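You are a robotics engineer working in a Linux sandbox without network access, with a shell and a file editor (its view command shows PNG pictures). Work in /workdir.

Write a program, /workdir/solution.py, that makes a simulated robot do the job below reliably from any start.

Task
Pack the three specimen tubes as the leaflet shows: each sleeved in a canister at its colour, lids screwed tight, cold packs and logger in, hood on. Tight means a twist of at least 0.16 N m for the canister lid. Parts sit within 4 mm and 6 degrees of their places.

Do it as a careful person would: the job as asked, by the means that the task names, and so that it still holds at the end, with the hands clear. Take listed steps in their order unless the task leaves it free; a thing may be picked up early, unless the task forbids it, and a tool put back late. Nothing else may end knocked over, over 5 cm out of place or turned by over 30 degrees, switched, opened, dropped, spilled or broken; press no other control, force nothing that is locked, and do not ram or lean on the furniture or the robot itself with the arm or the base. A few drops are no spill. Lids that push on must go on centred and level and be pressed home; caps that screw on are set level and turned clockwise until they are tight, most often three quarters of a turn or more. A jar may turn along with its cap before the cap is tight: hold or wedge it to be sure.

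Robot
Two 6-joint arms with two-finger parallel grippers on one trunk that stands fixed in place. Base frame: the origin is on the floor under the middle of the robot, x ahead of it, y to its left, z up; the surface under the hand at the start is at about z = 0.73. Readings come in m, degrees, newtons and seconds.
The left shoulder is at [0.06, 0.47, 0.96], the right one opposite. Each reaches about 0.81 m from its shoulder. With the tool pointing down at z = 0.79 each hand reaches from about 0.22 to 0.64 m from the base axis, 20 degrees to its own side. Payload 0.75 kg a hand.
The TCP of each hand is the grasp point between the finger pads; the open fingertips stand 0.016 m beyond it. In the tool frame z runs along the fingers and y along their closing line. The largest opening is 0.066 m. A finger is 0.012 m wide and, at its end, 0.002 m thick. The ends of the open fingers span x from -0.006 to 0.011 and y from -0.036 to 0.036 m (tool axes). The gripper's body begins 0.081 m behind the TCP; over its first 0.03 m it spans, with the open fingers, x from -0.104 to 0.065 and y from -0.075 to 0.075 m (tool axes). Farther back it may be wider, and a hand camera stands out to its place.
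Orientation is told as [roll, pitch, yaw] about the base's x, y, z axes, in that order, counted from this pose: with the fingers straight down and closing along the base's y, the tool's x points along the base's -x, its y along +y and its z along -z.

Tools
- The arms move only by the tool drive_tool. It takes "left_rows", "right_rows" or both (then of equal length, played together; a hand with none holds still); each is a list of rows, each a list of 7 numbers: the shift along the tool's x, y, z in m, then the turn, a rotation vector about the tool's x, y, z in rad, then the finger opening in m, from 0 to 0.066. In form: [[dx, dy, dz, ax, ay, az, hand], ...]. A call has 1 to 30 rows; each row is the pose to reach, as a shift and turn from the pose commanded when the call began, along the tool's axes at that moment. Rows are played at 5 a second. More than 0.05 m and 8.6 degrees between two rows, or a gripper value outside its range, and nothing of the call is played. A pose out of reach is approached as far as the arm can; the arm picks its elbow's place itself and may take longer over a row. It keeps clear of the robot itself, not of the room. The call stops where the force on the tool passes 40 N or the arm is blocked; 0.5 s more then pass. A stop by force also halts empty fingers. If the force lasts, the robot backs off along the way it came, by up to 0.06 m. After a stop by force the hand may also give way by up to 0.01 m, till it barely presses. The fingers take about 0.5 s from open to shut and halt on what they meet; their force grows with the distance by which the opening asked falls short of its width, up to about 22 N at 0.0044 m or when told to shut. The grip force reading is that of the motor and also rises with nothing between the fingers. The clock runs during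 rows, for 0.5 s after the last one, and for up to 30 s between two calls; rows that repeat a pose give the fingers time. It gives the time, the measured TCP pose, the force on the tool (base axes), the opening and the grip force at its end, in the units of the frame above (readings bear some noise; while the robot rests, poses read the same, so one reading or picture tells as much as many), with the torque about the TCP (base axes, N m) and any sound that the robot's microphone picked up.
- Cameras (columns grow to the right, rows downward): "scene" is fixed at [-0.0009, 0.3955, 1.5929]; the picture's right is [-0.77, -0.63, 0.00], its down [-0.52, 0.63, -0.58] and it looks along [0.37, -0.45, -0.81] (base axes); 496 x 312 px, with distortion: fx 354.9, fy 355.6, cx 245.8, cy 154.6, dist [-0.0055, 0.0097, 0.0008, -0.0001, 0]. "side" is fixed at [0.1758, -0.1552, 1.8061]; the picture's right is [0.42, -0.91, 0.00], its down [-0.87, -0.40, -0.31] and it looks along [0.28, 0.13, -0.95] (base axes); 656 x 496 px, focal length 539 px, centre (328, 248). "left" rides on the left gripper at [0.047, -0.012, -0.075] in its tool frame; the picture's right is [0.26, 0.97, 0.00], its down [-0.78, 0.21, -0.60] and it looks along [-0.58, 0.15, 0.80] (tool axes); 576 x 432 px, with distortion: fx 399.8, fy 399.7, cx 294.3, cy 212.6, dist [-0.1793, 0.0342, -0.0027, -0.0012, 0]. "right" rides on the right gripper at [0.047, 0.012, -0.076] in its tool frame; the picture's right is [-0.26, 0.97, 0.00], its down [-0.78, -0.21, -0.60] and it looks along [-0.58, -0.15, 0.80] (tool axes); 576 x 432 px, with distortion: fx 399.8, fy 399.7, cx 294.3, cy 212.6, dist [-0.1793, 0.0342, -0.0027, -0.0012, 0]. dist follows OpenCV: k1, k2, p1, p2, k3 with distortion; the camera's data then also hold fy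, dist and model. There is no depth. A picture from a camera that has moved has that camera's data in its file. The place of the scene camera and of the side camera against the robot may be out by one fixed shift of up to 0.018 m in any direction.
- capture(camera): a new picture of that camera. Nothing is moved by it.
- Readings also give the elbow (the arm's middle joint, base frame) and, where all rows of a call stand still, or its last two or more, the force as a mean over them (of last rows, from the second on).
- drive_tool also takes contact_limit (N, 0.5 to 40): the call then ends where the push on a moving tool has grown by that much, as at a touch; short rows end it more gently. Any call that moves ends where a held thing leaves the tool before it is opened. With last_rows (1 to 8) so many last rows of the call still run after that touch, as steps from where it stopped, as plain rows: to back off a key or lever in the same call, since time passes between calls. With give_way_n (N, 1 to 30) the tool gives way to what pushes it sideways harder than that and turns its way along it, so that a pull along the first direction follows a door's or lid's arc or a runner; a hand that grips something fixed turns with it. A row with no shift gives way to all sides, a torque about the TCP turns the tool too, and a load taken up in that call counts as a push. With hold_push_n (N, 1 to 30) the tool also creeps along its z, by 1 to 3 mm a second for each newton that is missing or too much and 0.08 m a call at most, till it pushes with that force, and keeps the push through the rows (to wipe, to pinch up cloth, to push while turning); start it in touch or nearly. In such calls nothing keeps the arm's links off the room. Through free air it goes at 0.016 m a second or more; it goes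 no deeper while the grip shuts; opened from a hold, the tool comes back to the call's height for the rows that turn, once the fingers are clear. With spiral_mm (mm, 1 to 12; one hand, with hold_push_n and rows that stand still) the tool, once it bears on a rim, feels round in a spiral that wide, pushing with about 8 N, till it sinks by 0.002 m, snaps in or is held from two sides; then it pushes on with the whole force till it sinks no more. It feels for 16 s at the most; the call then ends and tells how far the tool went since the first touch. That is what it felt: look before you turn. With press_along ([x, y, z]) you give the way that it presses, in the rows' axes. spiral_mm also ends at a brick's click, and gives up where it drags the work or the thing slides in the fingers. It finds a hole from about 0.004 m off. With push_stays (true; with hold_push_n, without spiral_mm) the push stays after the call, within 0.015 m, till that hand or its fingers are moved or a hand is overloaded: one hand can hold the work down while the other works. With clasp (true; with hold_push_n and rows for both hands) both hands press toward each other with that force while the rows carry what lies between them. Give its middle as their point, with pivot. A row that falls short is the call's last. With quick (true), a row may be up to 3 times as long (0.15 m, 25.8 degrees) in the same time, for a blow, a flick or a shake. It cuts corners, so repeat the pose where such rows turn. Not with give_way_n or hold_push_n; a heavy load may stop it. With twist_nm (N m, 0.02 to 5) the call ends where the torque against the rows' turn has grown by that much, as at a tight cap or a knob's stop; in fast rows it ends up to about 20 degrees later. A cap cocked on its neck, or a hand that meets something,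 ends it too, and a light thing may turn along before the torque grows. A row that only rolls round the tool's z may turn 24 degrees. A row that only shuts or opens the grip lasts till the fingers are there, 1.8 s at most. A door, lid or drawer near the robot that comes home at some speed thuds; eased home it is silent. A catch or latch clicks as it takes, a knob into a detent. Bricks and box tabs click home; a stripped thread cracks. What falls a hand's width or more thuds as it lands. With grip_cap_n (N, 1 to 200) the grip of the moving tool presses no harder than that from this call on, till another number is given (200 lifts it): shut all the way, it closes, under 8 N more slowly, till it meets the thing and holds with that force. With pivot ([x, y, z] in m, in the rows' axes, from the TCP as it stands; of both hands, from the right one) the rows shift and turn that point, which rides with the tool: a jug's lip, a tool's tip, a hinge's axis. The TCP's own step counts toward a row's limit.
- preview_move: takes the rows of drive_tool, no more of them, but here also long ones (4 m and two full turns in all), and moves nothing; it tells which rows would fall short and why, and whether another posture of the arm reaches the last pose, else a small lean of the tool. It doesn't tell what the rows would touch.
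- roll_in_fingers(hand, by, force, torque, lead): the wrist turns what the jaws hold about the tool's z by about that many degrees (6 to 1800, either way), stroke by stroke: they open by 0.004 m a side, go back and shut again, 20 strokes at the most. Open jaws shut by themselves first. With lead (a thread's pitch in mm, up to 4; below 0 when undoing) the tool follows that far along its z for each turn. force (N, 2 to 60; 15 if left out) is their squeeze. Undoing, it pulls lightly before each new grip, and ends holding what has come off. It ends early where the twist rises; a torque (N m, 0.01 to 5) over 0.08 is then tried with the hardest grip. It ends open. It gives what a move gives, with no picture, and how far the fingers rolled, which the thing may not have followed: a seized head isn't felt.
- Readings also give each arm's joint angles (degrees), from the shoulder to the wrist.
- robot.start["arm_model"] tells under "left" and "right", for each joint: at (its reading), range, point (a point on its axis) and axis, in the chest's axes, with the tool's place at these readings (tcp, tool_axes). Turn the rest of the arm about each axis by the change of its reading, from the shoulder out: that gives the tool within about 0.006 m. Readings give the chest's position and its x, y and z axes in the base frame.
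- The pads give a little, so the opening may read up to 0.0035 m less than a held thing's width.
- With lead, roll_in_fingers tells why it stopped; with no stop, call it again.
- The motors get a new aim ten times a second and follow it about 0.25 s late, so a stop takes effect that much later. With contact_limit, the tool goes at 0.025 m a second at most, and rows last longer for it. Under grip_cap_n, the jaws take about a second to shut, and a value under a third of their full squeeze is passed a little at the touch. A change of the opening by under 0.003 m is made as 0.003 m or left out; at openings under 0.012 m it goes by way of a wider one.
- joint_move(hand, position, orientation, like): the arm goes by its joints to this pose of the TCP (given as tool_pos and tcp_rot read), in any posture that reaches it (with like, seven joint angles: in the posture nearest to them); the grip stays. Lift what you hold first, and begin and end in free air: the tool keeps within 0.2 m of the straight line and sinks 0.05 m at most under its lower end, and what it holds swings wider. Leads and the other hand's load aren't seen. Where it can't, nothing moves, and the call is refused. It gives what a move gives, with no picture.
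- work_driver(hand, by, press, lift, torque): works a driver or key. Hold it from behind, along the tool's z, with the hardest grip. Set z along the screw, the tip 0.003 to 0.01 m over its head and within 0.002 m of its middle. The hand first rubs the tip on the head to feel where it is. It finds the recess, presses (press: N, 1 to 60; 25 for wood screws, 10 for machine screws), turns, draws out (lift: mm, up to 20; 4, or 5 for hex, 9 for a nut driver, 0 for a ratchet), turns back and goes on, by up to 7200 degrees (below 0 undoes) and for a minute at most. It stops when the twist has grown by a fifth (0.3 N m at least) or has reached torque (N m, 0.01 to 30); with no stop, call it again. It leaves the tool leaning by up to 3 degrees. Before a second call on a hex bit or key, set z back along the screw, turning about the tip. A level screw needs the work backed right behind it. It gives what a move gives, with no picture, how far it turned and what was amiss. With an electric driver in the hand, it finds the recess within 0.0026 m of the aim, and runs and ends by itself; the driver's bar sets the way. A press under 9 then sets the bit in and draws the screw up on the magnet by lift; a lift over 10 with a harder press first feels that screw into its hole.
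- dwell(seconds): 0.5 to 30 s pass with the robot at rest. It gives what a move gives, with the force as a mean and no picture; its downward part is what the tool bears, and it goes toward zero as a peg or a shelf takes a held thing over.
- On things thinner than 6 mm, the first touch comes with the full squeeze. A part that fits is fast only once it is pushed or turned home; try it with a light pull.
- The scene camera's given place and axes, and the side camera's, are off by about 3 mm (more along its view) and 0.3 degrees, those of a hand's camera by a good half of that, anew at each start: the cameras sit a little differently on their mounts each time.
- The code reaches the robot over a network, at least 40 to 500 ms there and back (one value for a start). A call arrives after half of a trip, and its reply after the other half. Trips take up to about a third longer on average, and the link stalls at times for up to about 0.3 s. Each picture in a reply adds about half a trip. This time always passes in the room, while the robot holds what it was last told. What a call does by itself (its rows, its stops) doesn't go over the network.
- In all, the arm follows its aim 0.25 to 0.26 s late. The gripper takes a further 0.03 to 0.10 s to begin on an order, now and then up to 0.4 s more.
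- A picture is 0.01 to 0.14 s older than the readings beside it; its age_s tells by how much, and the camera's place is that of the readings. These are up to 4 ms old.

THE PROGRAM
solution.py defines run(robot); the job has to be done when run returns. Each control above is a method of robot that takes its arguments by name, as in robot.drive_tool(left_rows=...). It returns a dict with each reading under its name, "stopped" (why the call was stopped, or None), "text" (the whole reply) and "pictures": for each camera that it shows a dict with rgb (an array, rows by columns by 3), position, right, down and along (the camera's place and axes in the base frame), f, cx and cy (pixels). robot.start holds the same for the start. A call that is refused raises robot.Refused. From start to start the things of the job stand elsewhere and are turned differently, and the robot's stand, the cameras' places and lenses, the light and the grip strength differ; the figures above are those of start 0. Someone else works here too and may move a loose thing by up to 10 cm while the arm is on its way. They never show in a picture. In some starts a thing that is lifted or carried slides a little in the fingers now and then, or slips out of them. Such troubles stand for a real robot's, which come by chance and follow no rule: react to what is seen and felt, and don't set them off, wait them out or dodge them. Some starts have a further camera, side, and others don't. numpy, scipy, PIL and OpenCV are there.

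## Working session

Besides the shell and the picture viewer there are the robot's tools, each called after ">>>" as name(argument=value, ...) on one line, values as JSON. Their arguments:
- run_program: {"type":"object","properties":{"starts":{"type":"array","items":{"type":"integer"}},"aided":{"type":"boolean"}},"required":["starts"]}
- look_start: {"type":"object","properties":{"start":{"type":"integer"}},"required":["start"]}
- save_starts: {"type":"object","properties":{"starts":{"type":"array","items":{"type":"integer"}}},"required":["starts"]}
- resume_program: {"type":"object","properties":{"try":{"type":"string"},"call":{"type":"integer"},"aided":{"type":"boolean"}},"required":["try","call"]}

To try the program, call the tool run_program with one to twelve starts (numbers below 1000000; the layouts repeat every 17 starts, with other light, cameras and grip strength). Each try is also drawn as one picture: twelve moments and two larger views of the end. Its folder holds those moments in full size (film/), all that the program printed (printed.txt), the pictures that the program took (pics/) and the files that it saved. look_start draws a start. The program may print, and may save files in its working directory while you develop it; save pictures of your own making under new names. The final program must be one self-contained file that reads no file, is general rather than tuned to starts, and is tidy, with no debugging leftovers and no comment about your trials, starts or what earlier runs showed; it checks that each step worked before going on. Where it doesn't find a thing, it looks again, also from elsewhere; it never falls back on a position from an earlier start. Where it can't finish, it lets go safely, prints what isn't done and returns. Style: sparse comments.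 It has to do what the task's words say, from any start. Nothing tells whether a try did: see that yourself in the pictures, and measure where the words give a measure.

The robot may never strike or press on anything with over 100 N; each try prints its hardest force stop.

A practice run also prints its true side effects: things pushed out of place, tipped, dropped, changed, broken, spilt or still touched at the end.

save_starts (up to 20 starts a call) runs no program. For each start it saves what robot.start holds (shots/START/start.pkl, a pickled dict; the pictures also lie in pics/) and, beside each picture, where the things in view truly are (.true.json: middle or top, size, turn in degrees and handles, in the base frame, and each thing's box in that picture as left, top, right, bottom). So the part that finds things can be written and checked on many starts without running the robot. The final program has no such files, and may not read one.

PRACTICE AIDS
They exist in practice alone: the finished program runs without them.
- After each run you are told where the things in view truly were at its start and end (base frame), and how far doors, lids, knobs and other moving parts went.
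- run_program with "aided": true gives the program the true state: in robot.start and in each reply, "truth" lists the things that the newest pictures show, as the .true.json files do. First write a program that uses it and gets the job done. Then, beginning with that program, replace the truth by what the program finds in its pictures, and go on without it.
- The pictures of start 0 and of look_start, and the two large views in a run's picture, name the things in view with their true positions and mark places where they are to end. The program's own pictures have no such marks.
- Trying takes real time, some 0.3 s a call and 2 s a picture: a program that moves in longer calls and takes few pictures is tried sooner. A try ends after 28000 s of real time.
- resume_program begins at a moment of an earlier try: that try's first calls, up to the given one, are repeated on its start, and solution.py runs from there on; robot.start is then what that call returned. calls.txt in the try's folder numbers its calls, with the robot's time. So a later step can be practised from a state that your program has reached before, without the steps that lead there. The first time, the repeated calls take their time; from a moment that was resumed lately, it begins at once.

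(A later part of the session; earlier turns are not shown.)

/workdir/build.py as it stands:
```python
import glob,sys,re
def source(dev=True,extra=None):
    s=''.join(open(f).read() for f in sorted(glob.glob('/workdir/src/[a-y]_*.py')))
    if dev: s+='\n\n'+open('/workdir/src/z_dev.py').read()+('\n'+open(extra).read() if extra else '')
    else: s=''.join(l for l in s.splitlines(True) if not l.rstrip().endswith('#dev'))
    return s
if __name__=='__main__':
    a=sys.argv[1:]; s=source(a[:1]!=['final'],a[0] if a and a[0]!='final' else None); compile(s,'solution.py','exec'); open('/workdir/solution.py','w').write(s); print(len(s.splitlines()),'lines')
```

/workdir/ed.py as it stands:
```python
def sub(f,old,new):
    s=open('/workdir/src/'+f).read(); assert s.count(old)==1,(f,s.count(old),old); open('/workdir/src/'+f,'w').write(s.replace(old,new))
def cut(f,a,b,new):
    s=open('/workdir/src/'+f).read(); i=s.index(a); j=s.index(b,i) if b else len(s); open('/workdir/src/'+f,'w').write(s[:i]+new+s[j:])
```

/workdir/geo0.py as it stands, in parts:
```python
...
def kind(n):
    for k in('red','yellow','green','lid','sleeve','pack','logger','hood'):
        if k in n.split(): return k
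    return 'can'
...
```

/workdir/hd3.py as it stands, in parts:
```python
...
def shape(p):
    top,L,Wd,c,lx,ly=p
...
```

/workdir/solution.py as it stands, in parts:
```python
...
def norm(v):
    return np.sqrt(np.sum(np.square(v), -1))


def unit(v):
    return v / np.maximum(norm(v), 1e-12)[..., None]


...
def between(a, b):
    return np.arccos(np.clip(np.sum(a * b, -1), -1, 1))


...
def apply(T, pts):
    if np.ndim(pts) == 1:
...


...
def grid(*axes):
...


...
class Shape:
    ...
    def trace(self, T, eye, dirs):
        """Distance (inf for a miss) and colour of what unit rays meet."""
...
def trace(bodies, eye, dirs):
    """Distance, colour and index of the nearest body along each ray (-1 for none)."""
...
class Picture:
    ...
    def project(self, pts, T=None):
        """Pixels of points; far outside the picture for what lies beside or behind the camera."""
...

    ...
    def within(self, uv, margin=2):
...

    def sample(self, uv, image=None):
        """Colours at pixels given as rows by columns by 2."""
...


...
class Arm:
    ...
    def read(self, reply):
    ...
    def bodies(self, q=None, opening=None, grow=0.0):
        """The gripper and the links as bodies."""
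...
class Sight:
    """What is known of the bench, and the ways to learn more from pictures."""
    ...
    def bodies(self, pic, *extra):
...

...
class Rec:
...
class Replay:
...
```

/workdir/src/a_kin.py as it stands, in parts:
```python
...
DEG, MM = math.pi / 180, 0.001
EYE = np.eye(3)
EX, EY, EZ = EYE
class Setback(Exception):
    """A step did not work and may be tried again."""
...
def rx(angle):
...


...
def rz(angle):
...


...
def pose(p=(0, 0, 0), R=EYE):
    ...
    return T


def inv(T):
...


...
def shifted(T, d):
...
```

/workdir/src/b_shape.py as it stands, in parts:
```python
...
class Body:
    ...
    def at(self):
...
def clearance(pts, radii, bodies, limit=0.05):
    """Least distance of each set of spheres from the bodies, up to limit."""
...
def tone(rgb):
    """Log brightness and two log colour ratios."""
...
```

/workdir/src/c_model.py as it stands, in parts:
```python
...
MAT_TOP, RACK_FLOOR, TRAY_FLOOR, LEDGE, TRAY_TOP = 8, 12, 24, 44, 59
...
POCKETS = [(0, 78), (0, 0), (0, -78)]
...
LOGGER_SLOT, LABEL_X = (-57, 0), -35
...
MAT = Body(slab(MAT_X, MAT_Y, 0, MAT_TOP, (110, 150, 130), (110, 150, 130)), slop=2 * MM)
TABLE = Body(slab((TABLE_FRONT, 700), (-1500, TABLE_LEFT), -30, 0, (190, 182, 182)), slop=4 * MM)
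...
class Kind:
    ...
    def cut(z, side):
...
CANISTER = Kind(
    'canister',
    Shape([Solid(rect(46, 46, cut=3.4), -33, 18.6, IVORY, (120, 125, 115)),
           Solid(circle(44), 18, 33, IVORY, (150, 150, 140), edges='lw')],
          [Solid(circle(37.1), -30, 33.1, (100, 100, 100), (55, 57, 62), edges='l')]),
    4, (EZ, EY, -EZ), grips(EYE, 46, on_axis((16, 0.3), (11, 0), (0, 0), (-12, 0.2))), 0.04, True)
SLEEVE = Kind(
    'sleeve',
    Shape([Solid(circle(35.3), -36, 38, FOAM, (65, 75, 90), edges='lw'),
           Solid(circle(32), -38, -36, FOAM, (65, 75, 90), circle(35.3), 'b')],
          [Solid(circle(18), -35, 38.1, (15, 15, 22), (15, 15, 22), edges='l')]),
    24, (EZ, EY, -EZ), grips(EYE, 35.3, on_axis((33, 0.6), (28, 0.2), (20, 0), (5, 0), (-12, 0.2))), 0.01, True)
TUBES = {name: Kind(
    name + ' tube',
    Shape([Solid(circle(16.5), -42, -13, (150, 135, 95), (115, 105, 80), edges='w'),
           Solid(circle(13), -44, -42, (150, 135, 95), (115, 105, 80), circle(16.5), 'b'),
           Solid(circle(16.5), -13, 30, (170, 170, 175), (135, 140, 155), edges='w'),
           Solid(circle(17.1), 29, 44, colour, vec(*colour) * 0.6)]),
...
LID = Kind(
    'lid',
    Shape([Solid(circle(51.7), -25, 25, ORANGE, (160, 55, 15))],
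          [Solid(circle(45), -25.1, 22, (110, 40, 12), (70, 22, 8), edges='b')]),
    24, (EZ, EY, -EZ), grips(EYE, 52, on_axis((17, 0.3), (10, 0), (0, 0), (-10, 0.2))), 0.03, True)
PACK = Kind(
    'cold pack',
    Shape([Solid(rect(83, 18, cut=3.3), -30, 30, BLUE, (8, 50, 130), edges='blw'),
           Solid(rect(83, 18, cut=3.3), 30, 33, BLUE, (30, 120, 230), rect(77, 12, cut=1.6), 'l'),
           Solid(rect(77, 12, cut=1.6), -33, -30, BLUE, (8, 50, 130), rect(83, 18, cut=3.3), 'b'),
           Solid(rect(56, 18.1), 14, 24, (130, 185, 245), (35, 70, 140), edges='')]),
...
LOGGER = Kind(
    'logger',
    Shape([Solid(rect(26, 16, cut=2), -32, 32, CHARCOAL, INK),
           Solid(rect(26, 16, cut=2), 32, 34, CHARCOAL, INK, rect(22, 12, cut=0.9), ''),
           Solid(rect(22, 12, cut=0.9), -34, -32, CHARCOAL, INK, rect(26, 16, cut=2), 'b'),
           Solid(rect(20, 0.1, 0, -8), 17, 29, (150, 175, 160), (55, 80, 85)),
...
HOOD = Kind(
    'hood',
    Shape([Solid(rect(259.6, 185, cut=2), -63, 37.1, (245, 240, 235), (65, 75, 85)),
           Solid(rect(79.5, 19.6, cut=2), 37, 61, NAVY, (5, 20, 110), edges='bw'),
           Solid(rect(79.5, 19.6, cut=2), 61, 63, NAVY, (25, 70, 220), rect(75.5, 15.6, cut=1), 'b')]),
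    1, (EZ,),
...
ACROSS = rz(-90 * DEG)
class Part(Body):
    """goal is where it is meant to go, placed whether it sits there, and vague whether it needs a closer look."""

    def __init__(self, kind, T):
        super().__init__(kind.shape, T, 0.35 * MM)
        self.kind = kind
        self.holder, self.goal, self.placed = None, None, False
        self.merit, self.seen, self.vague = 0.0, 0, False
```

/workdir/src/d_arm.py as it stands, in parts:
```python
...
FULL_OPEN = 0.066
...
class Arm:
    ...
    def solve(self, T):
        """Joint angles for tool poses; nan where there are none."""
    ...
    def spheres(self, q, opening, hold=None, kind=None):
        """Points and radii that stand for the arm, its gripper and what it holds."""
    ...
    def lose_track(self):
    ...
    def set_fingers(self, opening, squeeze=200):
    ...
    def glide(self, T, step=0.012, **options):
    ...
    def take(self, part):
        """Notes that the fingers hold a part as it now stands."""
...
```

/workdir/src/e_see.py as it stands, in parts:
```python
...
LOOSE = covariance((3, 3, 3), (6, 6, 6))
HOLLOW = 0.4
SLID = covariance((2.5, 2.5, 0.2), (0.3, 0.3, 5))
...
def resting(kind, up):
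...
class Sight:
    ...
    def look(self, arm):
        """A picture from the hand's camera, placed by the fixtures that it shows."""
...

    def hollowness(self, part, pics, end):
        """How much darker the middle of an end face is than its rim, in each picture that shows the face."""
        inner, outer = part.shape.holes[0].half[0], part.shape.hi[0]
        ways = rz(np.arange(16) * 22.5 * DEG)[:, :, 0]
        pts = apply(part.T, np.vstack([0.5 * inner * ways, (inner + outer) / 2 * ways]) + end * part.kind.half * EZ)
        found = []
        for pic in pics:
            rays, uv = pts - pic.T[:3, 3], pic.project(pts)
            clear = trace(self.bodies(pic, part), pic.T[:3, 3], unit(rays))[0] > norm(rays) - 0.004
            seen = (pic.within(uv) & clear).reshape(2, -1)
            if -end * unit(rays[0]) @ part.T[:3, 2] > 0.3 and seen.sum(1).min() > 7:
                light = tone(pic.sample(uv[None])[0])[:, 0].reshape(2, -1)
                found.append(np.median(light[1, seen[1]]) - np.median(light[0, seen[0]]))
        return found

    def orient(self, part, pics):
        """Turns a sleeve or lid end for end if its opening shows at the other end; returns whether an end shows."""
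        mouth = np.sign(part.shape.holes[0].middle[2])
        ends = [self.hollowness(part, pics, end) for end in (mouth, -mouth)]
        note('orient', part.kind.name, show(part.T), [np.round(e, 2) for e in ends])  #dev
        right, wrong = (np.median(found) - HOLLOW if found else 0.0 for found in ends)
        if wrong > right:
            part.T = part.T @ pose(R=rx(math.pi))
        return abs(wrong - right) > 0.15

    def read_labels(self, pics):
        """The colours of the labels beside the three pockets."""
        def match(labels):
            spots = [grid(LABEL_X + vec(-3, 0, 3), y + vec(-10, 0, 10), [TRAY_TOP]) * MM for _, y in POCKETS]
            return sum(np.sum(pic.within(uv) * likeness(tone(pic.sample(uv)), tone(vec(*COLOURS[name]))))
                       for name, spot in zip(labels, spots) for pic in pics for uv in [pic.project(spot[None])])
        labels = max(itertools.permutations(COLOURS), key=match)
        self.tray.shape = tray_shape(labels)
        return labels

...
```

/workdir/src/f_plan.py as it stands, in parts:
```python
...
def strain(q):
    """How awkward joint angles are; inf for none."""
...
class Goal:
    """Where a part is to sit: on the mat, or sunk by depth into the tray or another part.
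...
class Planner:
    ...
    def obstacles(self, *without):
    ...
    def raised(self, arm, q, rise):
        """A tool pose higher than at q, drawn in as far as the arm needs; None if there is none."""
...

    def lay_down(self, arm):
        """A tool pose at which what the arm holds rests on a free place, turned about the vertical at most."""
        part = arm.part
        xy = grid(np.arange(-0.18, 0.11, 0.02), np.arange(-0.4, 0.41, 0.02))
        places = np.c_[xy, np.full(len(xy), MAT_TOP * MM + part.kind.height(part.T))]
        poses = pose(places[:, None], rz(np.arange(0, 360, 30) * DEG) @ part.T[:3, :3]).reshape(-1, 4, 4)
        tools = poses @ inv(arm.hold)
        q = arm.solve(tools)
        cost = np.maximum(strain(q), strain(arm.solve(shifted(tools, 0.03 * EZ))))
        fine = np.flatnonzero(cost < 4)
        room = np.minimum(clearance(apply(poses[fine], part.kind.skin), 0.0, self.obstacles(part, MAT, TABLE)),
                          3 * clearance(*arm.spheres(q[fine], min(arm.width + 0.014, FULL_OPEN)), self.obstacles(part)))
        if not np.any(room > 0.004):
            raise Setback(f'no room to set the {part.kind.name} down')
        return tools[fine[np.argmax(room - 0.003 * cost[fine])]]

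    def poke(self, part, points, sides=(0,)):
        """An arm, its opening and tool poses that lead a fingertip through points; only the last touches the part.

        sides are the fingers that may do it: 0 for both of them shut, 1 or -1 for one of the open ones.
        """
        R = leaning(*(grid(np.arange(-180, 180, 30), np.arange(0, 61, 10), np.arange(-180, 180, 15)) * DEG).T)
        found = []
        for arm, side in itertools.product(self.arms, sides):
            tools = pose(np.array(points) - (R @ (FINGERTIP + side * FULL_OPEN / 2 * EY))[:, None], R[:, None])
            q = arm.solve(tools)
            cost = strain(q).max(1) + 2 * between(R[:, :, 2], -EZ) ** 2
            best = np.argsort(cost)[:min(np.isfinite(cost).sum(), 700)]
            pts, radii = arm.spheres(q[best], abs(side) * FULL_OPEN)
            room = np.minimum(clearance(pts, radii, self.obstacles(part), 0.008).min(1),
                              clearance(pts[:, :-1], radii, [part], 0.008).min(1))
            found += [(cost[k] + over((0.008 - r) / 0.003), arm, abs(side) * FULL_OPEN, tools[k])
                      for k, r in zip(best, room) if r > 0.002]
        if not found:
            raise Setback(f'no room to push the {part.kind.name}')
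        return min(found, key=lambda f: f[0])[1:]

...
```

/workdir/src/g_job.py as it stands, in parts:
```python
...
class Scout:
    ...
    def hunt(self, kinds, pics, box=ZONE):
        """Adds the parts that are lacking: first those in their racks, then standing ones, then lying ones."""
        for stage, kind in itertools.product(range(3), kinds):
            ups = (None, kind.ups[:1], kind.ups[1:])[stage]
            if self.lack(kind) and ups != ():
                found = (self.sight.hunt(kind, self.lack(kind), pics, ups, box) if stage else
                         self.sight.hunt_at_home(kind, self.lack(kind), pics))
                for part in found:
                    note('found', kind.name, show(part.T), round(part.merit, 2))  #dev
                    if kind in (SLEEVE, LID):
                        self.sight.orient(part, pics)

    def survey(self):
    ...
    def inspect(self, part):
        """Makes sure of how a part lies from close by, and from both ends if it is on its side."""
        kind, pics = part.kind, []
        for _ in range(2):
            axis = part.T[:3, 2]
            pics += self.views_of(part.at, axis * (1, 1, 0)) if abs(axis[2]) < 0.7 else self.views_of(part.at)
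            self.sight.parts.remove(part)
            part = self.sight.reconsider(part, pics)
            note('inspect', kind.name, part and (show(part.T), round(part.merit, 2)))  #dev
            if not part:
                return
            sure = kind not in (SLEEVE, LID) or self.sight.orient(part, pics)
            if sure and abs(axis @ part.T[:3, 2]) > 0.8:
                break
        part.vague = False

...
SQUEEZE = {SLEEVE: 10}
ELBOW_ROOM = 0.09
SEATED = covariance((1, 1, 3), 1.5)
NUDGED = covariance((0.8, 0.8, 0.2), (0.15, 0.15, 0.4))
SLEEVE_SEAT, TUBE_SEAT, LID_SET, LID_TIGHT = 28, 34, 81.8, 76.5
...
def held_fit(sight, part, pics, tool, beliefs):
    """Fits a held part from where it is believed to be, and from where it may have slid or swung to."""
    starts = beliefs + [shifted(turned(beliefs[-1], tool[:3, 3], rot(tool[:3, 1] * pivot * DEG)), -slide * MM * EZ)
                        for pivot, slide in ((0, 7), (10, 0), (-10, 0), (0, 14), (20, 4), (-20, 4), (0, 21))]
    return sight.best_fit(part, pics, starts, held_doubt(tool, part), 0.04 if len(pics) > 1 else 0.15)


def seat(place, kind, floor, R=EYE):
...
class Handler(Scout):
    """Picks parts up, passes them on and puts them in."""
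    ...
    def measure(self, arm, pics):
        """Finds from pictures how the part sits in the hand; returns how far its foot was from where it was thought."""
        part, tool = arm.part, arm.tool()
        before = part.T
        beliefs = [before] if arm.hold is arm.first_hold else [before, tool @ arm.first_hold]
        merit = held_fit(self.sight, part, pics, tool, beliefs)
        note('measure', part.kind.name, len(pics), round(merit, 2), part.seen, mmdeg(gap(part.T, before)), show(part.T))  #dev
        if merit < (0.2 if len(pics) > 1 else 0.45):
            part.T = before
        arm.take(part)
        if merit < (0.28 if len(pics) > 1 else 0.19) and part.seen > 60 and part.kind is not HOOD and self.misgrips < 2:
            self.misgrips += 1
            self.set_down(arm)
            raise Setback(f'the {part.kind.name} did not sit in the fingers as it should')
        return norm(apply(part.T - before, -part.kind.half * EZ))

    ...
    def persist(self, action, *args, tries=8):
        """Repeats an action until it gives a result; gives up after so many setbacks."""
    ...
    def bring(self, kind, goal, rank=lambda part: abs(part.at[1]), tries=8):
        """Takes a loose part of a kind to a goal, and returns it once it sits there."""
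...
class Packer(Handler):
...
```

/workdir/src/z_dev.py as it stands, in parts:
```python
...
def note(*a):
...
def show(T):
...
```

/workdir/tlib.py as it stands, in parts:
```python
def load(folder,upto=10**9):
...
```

View /workdir/o.png

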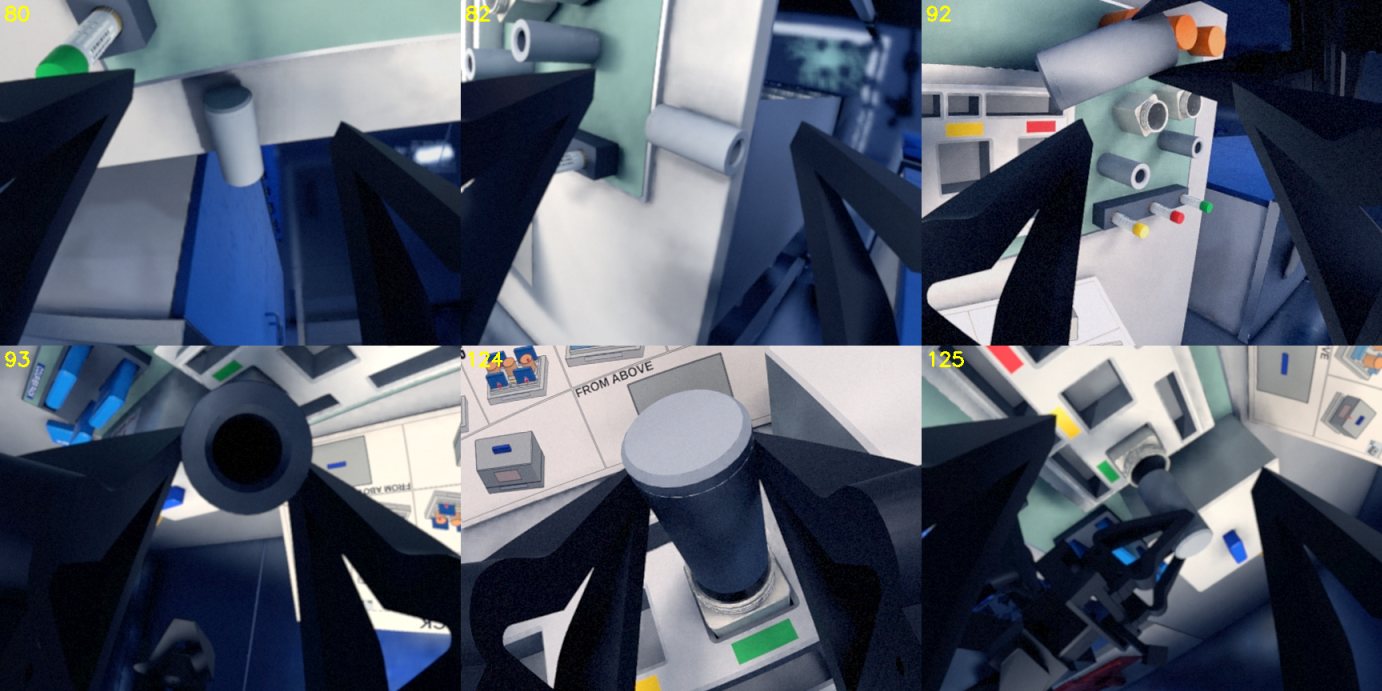

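```bash
cd /workdir && cat hot.py rp.py; cat q5.py
```

```text
# hot(folder, upto): replays a run with its own solution.py up to a call, then swaps in the current functions and methods
import sys,types,ast,gc,build
def hot(folder,upto=10**9,patch=True):
    M=types.ModuleType('M'); sys.modules['M']=M; exec(open(folder+'/solution.py').read(),M.__dict__)
    r=M.Replay(folder); r.stop=upto; jobs=[]; old=M.Scout.__init__
    def init(s,*a): jobs.append(s); old(s,*a)
    M.Scout.__init__=init
    try: (M.main if hasattr(M,'main') else M.run_final)(M.Rec(r))
    except BaseException as e: print('ended',r.i,repr(e))
    if patch: swap(M)
    return M,jobs[0],r
def swap(M):
    def run(node,ns): exec(compile(ast.Module([node],[]),'new','exec'),M.__dict__,ns)
    for n in ast.parse(build.source()).body:
        if isinstance(n,ast.FunctionDef): run(n,M.__dict__)
        elif isinstance(n,ast.ClassDef) and hasattr(M,n.name):
            for f in n.body:
                if isinstance(f,ast.FunctionDef): ns={}; run(f,ns); setattr(getattr(M,n.name),f.name,ns[f.name])
        elif isinstance(n,ast.ClassDef) or (isinstance(n,ast.Assign) and not all(hasattr(M,x.id) for t in n.targets for x in ast.walk(t) if isinstance(x,ast.Name))): run(n,M.__dict__)
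# replays a run with its own solution.py, keeping every best_fit (part, pics, poses) for offline work:  rp.py folder
import sys,types
folder=sys.argv[1]; M=types.ModuleType('M'); sys.modules['M']=M; exec(open(folder+'/solution.py').read(),M.__dict__); import copy,pickle,cv2,numpy as np
r=M.Replay(folder); OUT=[]; old=M.Sight.best_fit
def hook(self,part,pics,starts,doubt,enough=.04):
    m=old(self,part,pics,starts,doubt,enough)
    OUT.append(dict(i=r.i,kind=part.kind.name,held=bool(part.holder),T=part.T,starts=starts,doubt=doubt,m=m,parts=[(p.kind.name,p.T,p.placed) for p in self.parts if p is not part],
       pics=[dict(rgb=p.rgb,f=p.f,c=p.c,dist=p.dist,T=p.T,h=p.h,w=p.w,mask=None,sure=p.sure,screens=[([(s.__dict__) for s in b.shape.solids],b.T) for b in p.screens]) for p in pics]))
    return m
M.Sight.best_fit=hook
R=M.Rec(r)
try: M.main(R) if hasattr(M,"main") else M.run_final(R)
except BaseException as e: print('ended',repr(e))
pickle.dump(OUT,open(folder+'/fits.pkl','wb')); print(len(OUT))
import build,dev,sys,re,glob; exec(build.source()); exec(open('tlib.py').read())
for f in sys.argv[1:]:
    N=open(f+'/notes.txt').read().split('STEP canisters')[0]; upto=int(re.findall(r'#(\d+)',N)[-1])
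    S,A,P,o,truth=load(f,upto); pics=P['left']
    for m in re.finditer(r'found (sleeve|lid) \((\S+) (\S+) (\S+) \| yaw (\S+) tilt (\S+)\) (\S+)',N):
        x,y,z,yaw,tilt,mer=map(float,m.groups()[1:])
        if 3<tilt<80: continue
        p=Part(KINDS[m[1]],pose(vec(x,y,z)*MM,rz(yaw*DEG)@rx(tilt*DEG))); S.parts.append(p)
        print(f[5:],m[1],tilt,mer,[np.round(S.hollowness(p,pics,e),2).tolist() for e in(1,-1)])
```

```bash
cd /workdir && export OMP_NUM_THREADS=1 && cat > q7.py <<'E'
# replays a run and saves rectified end faces of sleeves and lids at each orient/measure
import sys,types,pickle,numpy as np,cv2
for folder in sys.argv[1:]:
    M=types.ModuleType('M'); sys.modules['M']=M; exec(open(folder+'/solution.py').read(),M.__dict__)
    r=M.Replay(folder); OUT=[]
    def faces(S,part,pics,tag):
        if part.kind not in (M.SLEEVE,M.LID): return
        for end in (1,-1):
            g=M.grid(np.arange(-30,30.1,1),np.arange(-30,30.1,1),[0])*M.MM
            pts=M.apply(part.T,g+end*part.kind.half*M.EZ)
            for pic in pics:
                rays,uv=pts-pic.T[:3,3],pic.project(pts); c=-end*M.unit(rays[len(rays)//2])@part.T[:3,2]
                if c<.15 or not pic.within(uv[len(uv)//2]): continue
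                clear=M.trace(S.bodies(pic,part),pic.T[:3,3],M.unit(rays))[0]>M.norm(rays)-.004
                OUT.append(dict(run=folder[-7:],i=r.i,tag=tag,kind=part.kind.name,end=end,c=c,tilt=M.between(part.T[:3,2],M.EZ)/M.DEG,im=pic.sample(uv.reshape(61,61,2)),seen=(clear&pic.within(uv)).reshape(61,61)))
    o=M.Sight.orient
    def orient(S,part,pics): faces(S,part,pics,'o'); return o(S,part,pics)
    M.Sight.orient=orient
    h=M.held_fit
    def held(S,part,pics,*a): m=h(S,part,pics,*a); faces(S,part,pics,'h'); return m
    M.held_fit=held
    try: M.run_final(M.Rec(r))
    except BaseException as e: print('ended',repr(e))
    pickle.dump(OUT,open(folder+'/faces.pkl','wb')); print(folder,len(OUT),flush=True)
E
(python q7.py runs/014_start3 runs/014_start8 runs/014_start2 > a.txt 2>&1 & python q7.py runs/014_start20 runs/014_start4 runs/014_start12 > b.txt 2>&1; wait); cat a.txt b.txt
cat > q8.py <<'E'
import pickle,glob,sys,cv2,numpy as np
F=[f for p in sys.argv[1:] for f in pickle.load(open(p+'/faces.pkl','rb'))]
F=[f for f in F if (f['tilt']>30 or f['tag']=='h') and f['seen'][20:41,20:41].mean()>.4]
ims=[]; last=None
for f in F:
    key=(f['run'],f['tag'],f['end'],round(f['c'],1))
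    if key==last: continue
    last=key
    im=(255*(f['im']/255.)**.7).astype(np.uint8)[...,::-1].copy(); im[~f['seen']]//=2; im=cv2.resize(im,(122,122)); im=np.vstack([np.zeros((24,122,3),np.uint8),im])
    yy,xx=np.mgrid[-30:31,-30:31]; rr=np.hypot(xx,yy); L=np.log(f['im']+20).mean(2); m=(rr<(12 if f['kind']=='sleeve' else 20))&f['seen']
    v=np.percentile(L[m],85)-np.percentile(L[m],10)
    cv2.putText(im,'%s %d %s%+d'%(f['run'][-2:],f['i'],f['tag'],f['end']),(0,10),0,.38,(0,255,255)); cv2.putText(im,'c%.2f v%.2f'%(f['c'],v),(0,22),0,.38,(0,255,255)); ims.append(im)
while len(ims)%10: ims.append(0*ims[0])
cv2.imwrite('o.png',np.vstack([np.hstack(ims[i:i+10]) for i in range(0,len(ims),10)]))
E
python q8.py runs/014_start{3,20,4,8,12}
```

```text
Stopped (the sleeve does not go in). Not done: canisters in the pockets, sleeves in the canisters, tubes in the sleeves, lids screwed tight, cold packs in, logger in, hood on.
The right arm stays where it is: no room to set the sleeve down.
runs/014_start3 39
Packed: all steps are done.
runs/014_start8 24
Packed: all steps are done.
runs/014_start2 21
Packed: all steps are done.
runs/014_start20 30
Packed: all steps are done.
runs/014_start4 21
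Packed: all steps are done.
runs/014_start12 23
```

View /workdir/o.png

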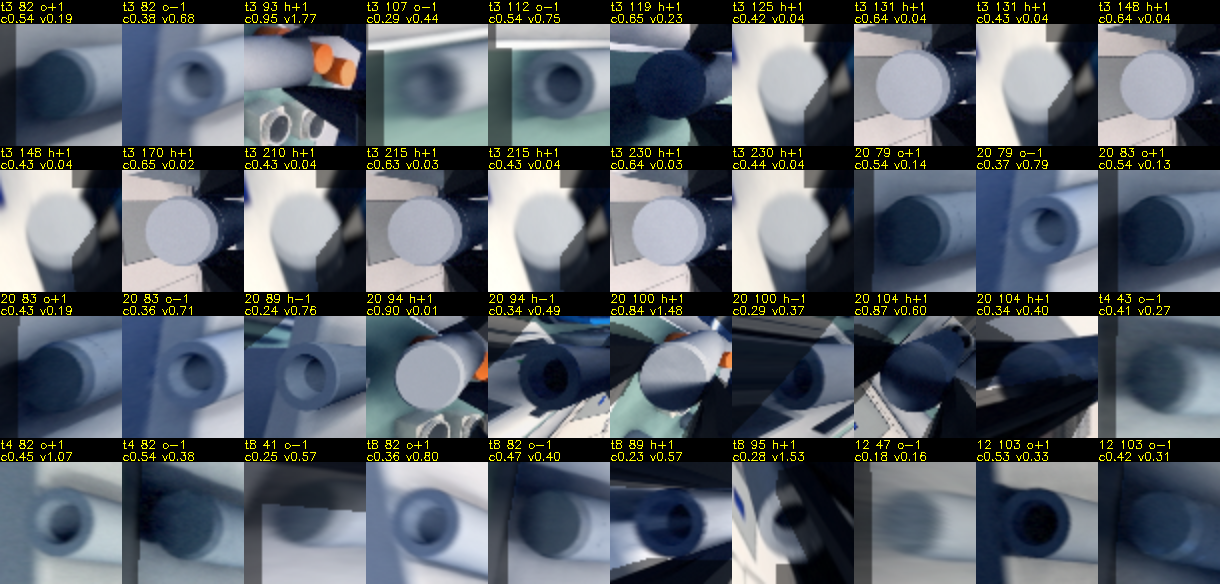

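```bash
cd /workdir && cat > q9.py <<'E'
import pickle,glob,sys,cv2,numpy as np
F=[f for p in sys.argv[1:] for f in pickle.load(open(p+'/faces.pkl','rb'))]
last=None
for f in F:
    R=(np.arange(2,14.1,1.5) if f['kind']=='sleeve' else np.arange(10,24.1,1.5)); a=np.arange(24)*np.pi/12
    x=30+np.cos(a)[:,None]*R; y=30+np.sin(a)[:,None]*R
    L=cv2.remap(np.log(cv2.GaussianBlur(f['im'],(0,0),.8)+20).mean(2).astype(np.float32),y.astype(np.float32),x.astype(np.float32),1); S=f['seen'][x.round().astype(int),y.round().astype(int)].all(1)
    if S.sum()<12: continue
    key=(f['run'],f['tag'],f['end'],round(f['c'],1),f['kind'])
    if key==last: continue
    last=key
    L=L[S]; A=np.stack([x[S].ravel(),y[S].ravel(),np.ones(L.size)],1); res=L-(A@np.linalg.lstsq(A,L.ravel(),rcond=None)[0]).reshape(L.shape)
    bend=L-np.linspace(L[:,0],L[:,-1],len(R)).T
    print(f['run'][-2:],f['i'],f['tag'],'%+d'%f['end'],f['kind'],'tilt%3.0f c%.2f'%(f['tilt'],f['c']),'ptp %.2f %.2f'%tuple(np.percentile(np.ptp(L,axis=1),(25,50))),'res %.2f %.2f'%tuple(np.percentile(np.ptp(res,axis=1),(25,50))),'bend %.2f %.2f'%tuple(np.percentile(np.ptp(bend,axis=1),(25,50))))
E
python q9.py runs/014_start{3,20,4,8,12} | grep -v "tilt  0 .*lid\|lid tilt  0" | awk '!($3=="o" && $7==0)'
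```

```text
t3 82 o +1 sleeve tilt 90 c0.54 ptp 0.10 0.23 res 0.05 0.08 bend 0.04 0.07
t3 82 o -1 sleeve tilt 90 c0.38 ptp 0.27 0.32 res 0.20 0.42 bend 0.12 0.14
t3 93 h +1 sleeve tilt 45 c0.95 ptp 0.56 0.83 res 0.38 0.62 bend 0.23 0.26
t3 107 o -1 sleeve tilt 90 c0.29 ptp 0.16 0.22 res 0.21 0.26 bend 0.12 0.19
t3 112 o -1 sleeve tilt 88 c0.54 ptp 0.30 0.37 res 0.31 0.43 bend 0.15 0.26
t3 119 h +1 sleeve tilt 90 c0.65 ptp 0.08 0.10 res 0.07 0.08 bend 0.04 0.06
t3 125 h +1 sleeve tilt  1 c0.42 ptp 0.01 0.03 res 0.03 0.03 bend 0.01 0.01
t3 131 h +1 sleeve tilt  0 c0.64 ptp 0.02 0.04 res 0.02 0.04 bend 0.01 0.01
t3 131 h +1 sleeve tilt  0 c0.43 ptp 0.01 0.03 res 0.03 0.04 bend 0.00 0.01
t3 148 h +1 sleeve tilt  0 c0.64 ptp 0.02 0.04 res 0.02 0.03 bend 0.01 0.01
t3 148 h +1 sleeve tilt  0 c0.43 ptp 0.01 0.02 res 0.03 0.03 bend 0.01 0.01
t3 170 h +1 sleeve tilt  0 c0.65 ptp 0.01 0.01 res 0.01 0.02 bend 0.01 0.01
t3 210 h +1 sleeve tilt  1 c0.43 ptp 0.01 0.02 res 0.02 0.03 bend 0.01 0.01
t3 215 h +1 sleeve tilt  0 c0.63 ptp 0.02 0.04 res 0.02 0.03 bend 0.01 0.01
t3 215 h +1 sleeve tilt  0 c0.43 ptp 0.01 0.02 res 0.02 0.03 bend 0.01 0.01
t3 230 h +1 sleeve tilt  0 c0.64 ptp 0.01 0.04 res 0.02 0.04 bend 0.01 0.01
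t3 230 h +1 sleeve tilt  0 c0.44 ptp 0.01 0.03 res 0.03 0.03 bend 0.00 0.01
20 79 o +1 sleeve tilt 90 c0.54 ptp 0.08 0.19 res 0.06 0.08 bend 0.03 0.06
20 79 o -1 sleeve tilt 90 c0.37 ptp 0.22 0.30 res 0.26 0.39 bend 0.18 0.24
20 83 o +1 sleeve tilt 90 c0.54 ptp 0.08 0.20 res 0.06 0.09 bend 0.04 0.06
20 83 o +1 sleeve tilt 90 c0.43 ptp 0.13 0.27 res 0.09 0.13 bend 0.04 0.07
20 83 o -1 sleeve tilt 90 c0.36 ptp 0.24 0.31 res 0.23 0.36 bend 0.17 0.21
20 89 h -1 sleeve tilt 92 c0.24 ptp 0.27 0.38 res 0.30 0.49 bend 0.16 0.23
20 94 h +1 sleeve tilt 61 c0.90 ptp 0.00 0.01 res 0.00 0.01 bend 0.00 0.01
20 94 h -1 sleeve tilt 61 c0.34 ptp 0.48 0.52 res 0.45 0.51 bend 0.15 0.22
20 100 h +1 sleeve tilt 64 c0.84 ptp 0.07 0.22 res 0.45 0.80 bend 0.04 0.09
20 100 h -1 sleeve tilt 64 c0.29 ptp 0.32 0.44 res 0.32 0.43 bend 0.21 0.25
20 104 h +1 sleeve tilt  3 c0.87 ptp 0.16 0.32 res 0.16 0.27 bend 0.08 0.11
20 104 h +1 sleeve tilt  3 c0.34 ptp 0.09 0.33 res 0.07 0.09 bend 0.05 0.07
t4 43 o -1 sleeve tilt 90 c0.41 ptp 0.12 0.22 res 0.09 0.12 bend 0.07 0.11
t4 82 o +1 sleeve tilt 90 c0.45 ptp 0.45 0.62 res 0.41 0.48 bend 0.26 0.39
t4 82 o -1 sleeve tilt 90 c0.54 ptp 0.11 0.18 res 0.06 0.11 bend 0.04 0.05
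t8 41 o -1 sleeve tilt 90 c0.25 ptp 0.38 0.70 res 0.33 0.40 bend 0.20 0.22
t8 82 o +1 sleeve tilt 90 c0.36 ptp 0.37 0.49 res 0.41 0.44 bend 0.22 0.35
t8 82 o -1 sleeve tilt 90 c0.47 ptp 0.10 0.17 res 0.11 0.13 bend 0.03 0.04
t8 89 h +1 sleeve tilt 90 c0.23 ptp 0.28 0.34 res 0.30 0.40 bend 0.21 0.28
12 47 o -1 sleeve tilt 90 c0.18 ptp 0.07 0.12 res 0.11 0.16 bend 0.05 0.08
12 103 o +1 sleeve tilt 90 c0.53 ptp 0.52 0.58 res 0.53 0.58 bend 0.16 0.29
12 103 o -1 sleeve tilt 90 c0.42 ptp 0.09 0.13 res 0.05 0.08 bend 0.03 0.04
```

```bash
cd /workdir && cat tr.py; python tr.py runs/014_start3 sleeve 80 125 | cut -c1-200 | head -30; python q9.py runs/014_start{3,2,12} | grep " lid" | head; python q9.py runs/014_start{3,2,12} | grep " o .*sleeve tilt  0" | head -8; sed -n '/^#88/,/^#100/p' runs/014_start3/notes.txt | cut -c1-200
```

```text
# tr.py folder word [from to]: changes of the true poses over a run
import pickle,sys,numpy as np,dev
st,log=pickle.load(open(sys.argv[1]+'/log.pkl','rb')); o=dev.off(int(sys.argv[1].split('start')[1])%17)+[.455,-.07,.73]; last=None
a,b=map(int,sys.argv[3:5]) if len(sys.argv)>3 else (0,9999)
seen=[]
for i,l in enumerate(log):
    if isinstance(l[2],str) or not a<=i+1<=b: continue
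    cur=[(tuple(np.round((t['centre']-o)*1000).astype(int).tolist()),t['yaw'],t['tilt']) for t in l[2].get('truth',[]) if sys.argv[2] in t['name']]
    new=[c for c in cur if not any(np.abs(np.subtract(c[0],s[0])).max()<2 and abs(c[2]-s[2])<3 for s in seen)]
    if new: print(i+1,l[0][:7],new); seen+=new
80 capture [((57, 482, 17), 177.0, 90), ((0, 336, 46), -25.0, 0), ((30, 210, 46), -90.0, 0)]
87 drive_t [((58, 482, 37), 177.0, 90)]
89 drive_t [((-98, 37, 214), -125.0, 63)]
94 drive_t [((-180, 24, 43), -155.0, 62)]
95 drive_t [((-177, 19, 28), -176.0, 86)]
96 drive_t [((-177, 20, 25), 180.0, 90)]
118 drive_t [((-177, 21, 46), -180.0, 90)]
120 drive_t [((-46, -101, 149), -169.0, 155)]
121 drive_t [((-4, -78, 143), -150.0, 179)]
t3 42 o +1 lid tilt  0 c0.99 ptp 0.02 0.04 res 0.02 0.03 bend 0.01 0.02
t3 42 o +1 lid tilt  0 c0.94 ptp 0.03 0.04 res 0.03 0.04 bend 0.01 0.02
t3 42 o +1 lid tilt  0 c0.99 ptp 0.02 0.03 res 0.02 0.03 bend 0.01 0.02
t3 42 o +1 lid tilt  0 c0.84 ptp 0.02 0.03 res 0.02 0.03 bend 0.02 0.02
t2 40 o +1 lid tilt  0 c0.69 ptp 0.04 0.05 res 0.04 0.05 bend 0.03 0.04
t2 40 o +1 lid tilt  0 c0.93 ptp 0.02 0.02 res 0.01 0.02 bend 0.01 0.01
t2 40 o +1 lid tilt 18 c0.84 ptp 0.02 0.03 res 0.01 0.03 bend 0.01 0.02
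t2 40 o +1 lid tilt  0 c0.99 ptp 0.02 0.03 res 0.02 0.02 bend 0.01 0.02
t2 40 o +1 lid tilt  0 c0.93 ptp 0.04 0.04 res 0.03 0.04 bend 0.02 0.03
t2 84 h +1 lid tilt 18 c0.36 ptp 0.11 0.17 res 0.06 0.15 bend 0.03 0.04
t3 42 o +1 sleeve tilt  0 c0.88 ptp 1.78 1.87 res 1.63 1.90 bend 0.40 0.59
t3 42 o +1 sleeve tilt  0 c0.97 ptp 2.13 2.18 res 1.76 1.98 bend 0.64 1.08
t3 42 o +1 sleeve tilt  0 c0.85 ptp 1.71 1.77 res 1.58 1.76 bend 0.60 0.72
t3 42 o +1 sleeve tilt  0 c0.82 ptp 1.99 2.00 res 1.91 2.01 bend 0.71 0.83
t2 40 o +1 sleeve tilt  0 c0.86 ptp 1.58 1.62 res 1.41 1.62 bend 0.63 0.70
t2 40 o +1 sleeve tilt  0 c0.98 ptp 2.27 2.31 res 2.19 2.30 bend 0.72 0.89
t2 40 o +1 sleeve tilt  0 c0.68 ptp 1.51 1.57 res 1.38 1.59 bend 0.57 0.71
t2 40 o +1 sleeve tilt  0 c0.82 ptp 1.76 1.81 res 1.60 1.81 bend 0.69 0.80
#88 capture left
measure sleeve 1 0.52 204 [-0.3  1.7  0.9  1.6 -0.1  0.3] (57.7 486.0 39.5 | yaw -2.9 tilt 91.8)
plan sleeve 6.0 held meet
move left 29 [-57.53  32.6  -22.92  -2.06  43.53   3.56]
#89 drive_tool 
#90 drive_tool 
servo left [-0.08  0.02 -0.11  0.07 -0.2   0.04] [-1. -1. -1. -1. -1. -1.] [-0.  -1.2  1.  -0.2 -0.2 -0.1]
move right 15 [ 24.87  28.2  -22.99  47.9   89.15 -10.79]
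#91 drive_tool 
servo right [ 0.04 -0.17  0.25 -0.01 -0.09 -0.18] [-1. -1. -1.  1.  1. -1.] [-0.8 -0.   0.2  0.  -0.1  0.1]
#92 capture right
#93 capture left
measure sleeve 2 0.22 258 [-1.2  0.8  1.5 -3.5 -2.2 -0.2] (-107.7 51.9 245.8 | yaw 30.0 tilt 45.3)
move left 22 [-58.24  44.47  -9.8  -39.28  28.48  62.21]
#94 drive_tool 
servo left [ 0.02  0.05  0.35 -0.01 -0.18  0.09] [ 0.  1.  1. -1. -1.  1.] [-0.4  1.7 -2.4  0.2  0.   0. ]
#95 drive_tool 
#96 drive_tool 
#97 drive_tool 
lose sleeve (-178.0 39.1 48.3 | yaw -0.0 tilt 45.1)
SETBACK the sleeve did not sit in the fingers as it should
move left 19 [-66.84  48.4  -47.75   8.48  93.92  32.97]
#98 drive_tool 
servo left [ 0.14 -0.05 -0.25 -0.08  0.17  0.14] [-1.  1. -1.  1.  1. -1.] [ 1.   0.2  1.7 -0.1  0.   0. ]
#99 capture left
move left 26 [-72.88  46.18 -41.45   1.57  74.62 -83.66]
#100 drive_tool 
```

```bash
cd /workdir && python - <<'E'
from ed import *
cut('e_see.py','    def hollowness(','    def read_labels(','''    def hollowness(self, part, pics, end):
        """Evidence that an end face is open: its shade then bends on the way out from the middle."""
        rim = (part.shape.holes[0].half[0] + part.shape.hi[0]) / 2
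        spokes = rz(np.arange(96) * math.pi / 48)[:, None, :, 0] * np.linspace(rim - 0.012, rim + 0.001, 27)[:, None]
        pts = apply(part.T, spokes + end * part.kind.half * EZ)
        evidence = 0.0
        for pic in pics:
            rays, uv = pts[2::4, 1::3].reshape(-1, 3) - pic.T[:3, 3], pic.project(pts)
            clear = trace(self.bodies(pic, part), pic.T[:3, 3], unit(rays))[0] > norm(rays) - 0.004
            seen = clear.reshape(24, 9).all(1) & pic.within(uv).reshape(24, -1).all(1)
            if -end * unit(rays[0]) @ part.T[:3, 2] > 0.3 and seen.sum() > 12:
                light = tone(pic.sample(uv))[..., 0].reshape(24, 4, 9, 3).mean((1, 3))[seen]
                bend = np.median(np.ptp(light - np.linspace(light[:, 0], light[:, -1], 9).T, axis=1))
                evidence += np.clip(math.log(bend / HOLLOW + 1e-6), -1.5, 1.5)
        return evidence

    def turn_about(self, part, pics):
        """Turns a sleeve or lid end for end if its opening proves to be at the other end; returns whether it did."""
        if part.kind not in (SLEEVE, LID):
            return False
        mouth = np.sign(part.shape.holes[0].middle[2])
        faith = part.faith + self.hollowness(part, pics, mouth) - self.hollowness(part, pics, -mouth)
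        note('orient', part.kind.name, show(part.T), round(part.faith, 2), round(faith, 2))  #dev
        part.faith = min(abs(faith), 3.5)
        if faith < 0:
            part.T = part.T @ pose(R=rx(math.pi))
        return faith < 0

''')
sub('e_see.py','HOLLOW = 0.4','HOLLOW = 0.125')
sub('c_model.py','''    """goal is where it is meant to go, placed whether it sits there, and vague whether it needs a closer look."""''','''    """goal is where it is meant to go, placed whether it sits there, and vague whether it needs a closer look.

    faith is the evidence that it is not the other way round.
    """''')
sub('c_model.py','self.merit, self.seen, self.vague = 0.0, 0, False','self.merit, self.seen, self.vague, self.faith = 0.0, 0, False, 0.0')
sub('g_job.py','''                    if kind in (SLEEVE, LID):
                        self.sight.orient(part, pics)
''','''                    self.sight.turn_about(part, pics)
''')
sub('g_job.py','''            sure = kind not in (SLEEVE, LID) or self.sight.orient(part, pics)
            if sure and abs(axis @ part.T[:3, 2]) > 0.8:
''','''            self.sight.turn_about(part, pics)
            if (kind not in (SLEEVE, LID) or part.faith > 0.5) and abs(axis @ part.T[:3, 2]) > 0.8:
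''')
sub('g_job.py','''            part.T = before
        arm.take(part)
''','''            part.T = before
        flipped = merit > 0.35 and self.sight.turn_about(part, pics)
        arm.take(part)
        if flipped:
            arm.first_hold = arm.hold
            raise Setback(f'the {part.kind.name} is the other way round')
''')
sub('g_job.py','''                        for pivot, slide in ((0, 7), (10, 0), (-10, 0), (0, 14), (20, 4), (-20, 4), (0, 21))]''','''                        for pivot, slide in SLIPS]''')
sub('g_job.py','''ELBOW_ROOM = 0.09
''','''ELBOW_ROOM = 0.09
SLIPS = ((0, 7), (10, 0), (-10, 0), (0, 14), (20, 4), (-20, 4), (0, 21), (33, 4), (-33, 4))
''')
cut('f_plan.py','    def lay_down(','    def poke(','''    def lay_down(self, arm):
        """A tool pose at which what the arm holds rests on a free place, upright if it can be."""
        part, behind = arm.part, -arm.hold[2, :3]
        ups = [EZ, -EZ, unit(behind * (1, 1, 0))] if part.kind.round else np.vstack([EYE, -EYE])
        rests = np.array([resting(part.kind, up) for up in ups if up @ behind > 0.2])
        places = grid(np.arange(-0.17, 0.11, 0.025), np.arange(-0.4, 0.41, 0.025), [MAT_TOP * MM])
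        poses = (pose(places[:, None], rz(np.arange(0, 360, 45) * DEG))[:, :, None] @ rests).reshape(-1, 4, 4)
        tools = poses @ inv(arm.hold)
        q = arm.solve(tools)
        cost = np.maximum(strain(q), strain(arm.solve(shifted(tools, 0.03 * EZ))))
        fine = np.flatnonzero(cost < 4)
        room = np.minimum(clearance(apply(poses[fine], part.kind.skin), 0.0, self.obstacles(part, MAT, TABLE)),
                          3 * clearance(*arm.spheres(q[fine], min(arm.width + 0.014, FULL_OPEN)), self.obstacles(part)))
        if not np.any(room > 0.004):
            raise Setback(f'no room to set the {part.kind.name} down')
        merit = room - 0.003 * cost[fine] + 0.02 * poses[fine, 2, 2] - 0.03 * np.abs(poses[fine, 1, 3])
        return tools[fine[np.argmax(merit - (room <= 0.004))]]

''')
E
grep -n "left the tool" runs/01[1-4]*/notes.txt | grep SETBACK | cut -c1-150; grep -c SETBACK runs/013*/notes.txt
```

```text
runs/011_start1/notes.txt:183:SETBACK stopped in row 4 (right hand): the held thing left the tool; the commanded pose is now the measured one
runs/011_start14/notes.txt:185:SETBACK stopped in row 3 (right hand): the held thing left the tool; the commanded pose is now the measured one
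runs/013_start25/notes.txt:1402:SETBACK stopped in row 6 (right hand): the held thing left the tool; the commanded pose is now the measured one
runs/013_start31/notes.txt:1251:SETBACK stopped in row 16 (right hand): the held thing left the tool; the commanded pose is now the measured one
runs/013_start32/notes.txt:469:SETBACK stopped in row 1 (left hand): the held thing left the tool; the commanded pose is now the measured one
runs/013_start32/notes.txt:868:SETBACK stopped in row 7 (left hand): the held thing left the tool; the commanded pose is now the measured one
runs/013_start19/notes.txt:8
runs/013_start20/notes.txt:8
runs/013_start21/notes.txt:1
runs/013_start23/notes.txt:1
runs/013_start25/notes.txt:8
runs/013_start28/notes.txt:8
runs/013_start29/notes.txt:0
runs/013_start31/notes.txt:6
runs/013_start32/notes.txt:2
runs/013_start33/notes.txt:1
```

```bash
cd /workdir && cat > x8.py <<'E'
_pick = Handler.pick
DROPPED = []
def pick(self, part, way):
    _pick(self, part, way)
    name = part.kind.name.split()[-1]
    if name not in DROPPED:
        DROPPED.append(name)
        arm = way.arm
        rng = np.random.default_rng(int(abs(arm.q).sum() * 1e6))
        h = rng.uniform(0.0, 0.03 if part.kind is HOOD else 0.06)
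        T = self.planner.raised(arm, arm.q, h + 0.001)
        if T is not None: arm.glide(T)
        note('INJECT', part.kind.name, show(part.T))
        arm.set_fingers(min(arm.width + 0.008, FULL_OPEN)); arm.set_fingers(arm.opening)
        T = self.planner.raised(arm, arm.q, 0.03)
        if T is not None: arm.glide(T)
        arm.lose_track()
        raise Setback('injected: the held thing left the tool')
Handler.pick = pick
def steps(self):
    yield 'finding the parts'
    labels, tray = self.persist(self.survey, tries=3), self.sight.tray
    def attempt(*a, **k):
        try: return self.bring(*a, tries=5, **k)
        except Setback as e:
            note('FAILED', a[0].name, e); print('FAILED', a[0].name, e)
            for arm in self.arms:
                try: self.persist(self.withdraw, arm, tries=2)
                except Setback as e: print('stuck', e); raise
    yield 'canisters in the pockets'
    c = attempt(CANISTER, Goal(seat(POCKETS[1], CANISTER, TRAY_FLOOR), 0.035, 0.012, tray))
    s = c and attempt(SLEEVE, Goal(seat(c.at[:2] / MM, SLEEVE, SLEEVE_SEAT), 0.063, 0.02, c), lambda p: p.T[2, 2] > 0.9)
    t = s and attempt(TUBES[labels[1]], Goal(seat(s.at[:2] / MM, TUBES[labels[1]], TUBE_SEAT), 0.07, 0.02, s))
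    c and attempt(LID, Goal(seat(c.at[:2] / MM, LID, LID_SET), 0.042, 0.0, c, snug=0.009), lambda p: p.T[2, 2] > 0.9)
    attempt(PACK, Goal(seat((-57, -63), PACK, TRAY_FLOOR, ACROSS), 0.035, 0.024, tray, lean=True), lambda part: abs(part.at[1]))
    attempt(LOGGER, Goal(seat(LOGGER_SLOT, LOGGER, TRAY_FLOOR, ACROSS), 0.035, 0.02, tray))
    attempt(HOOD, Goal(seat((0, 0), HOOD, LEDGE, ACROSS.T), 0.09, 0.0, tray, snug=0.015))
Packer.steps = steps
E
python build.py x8.py
```

```text
2573 lines
```

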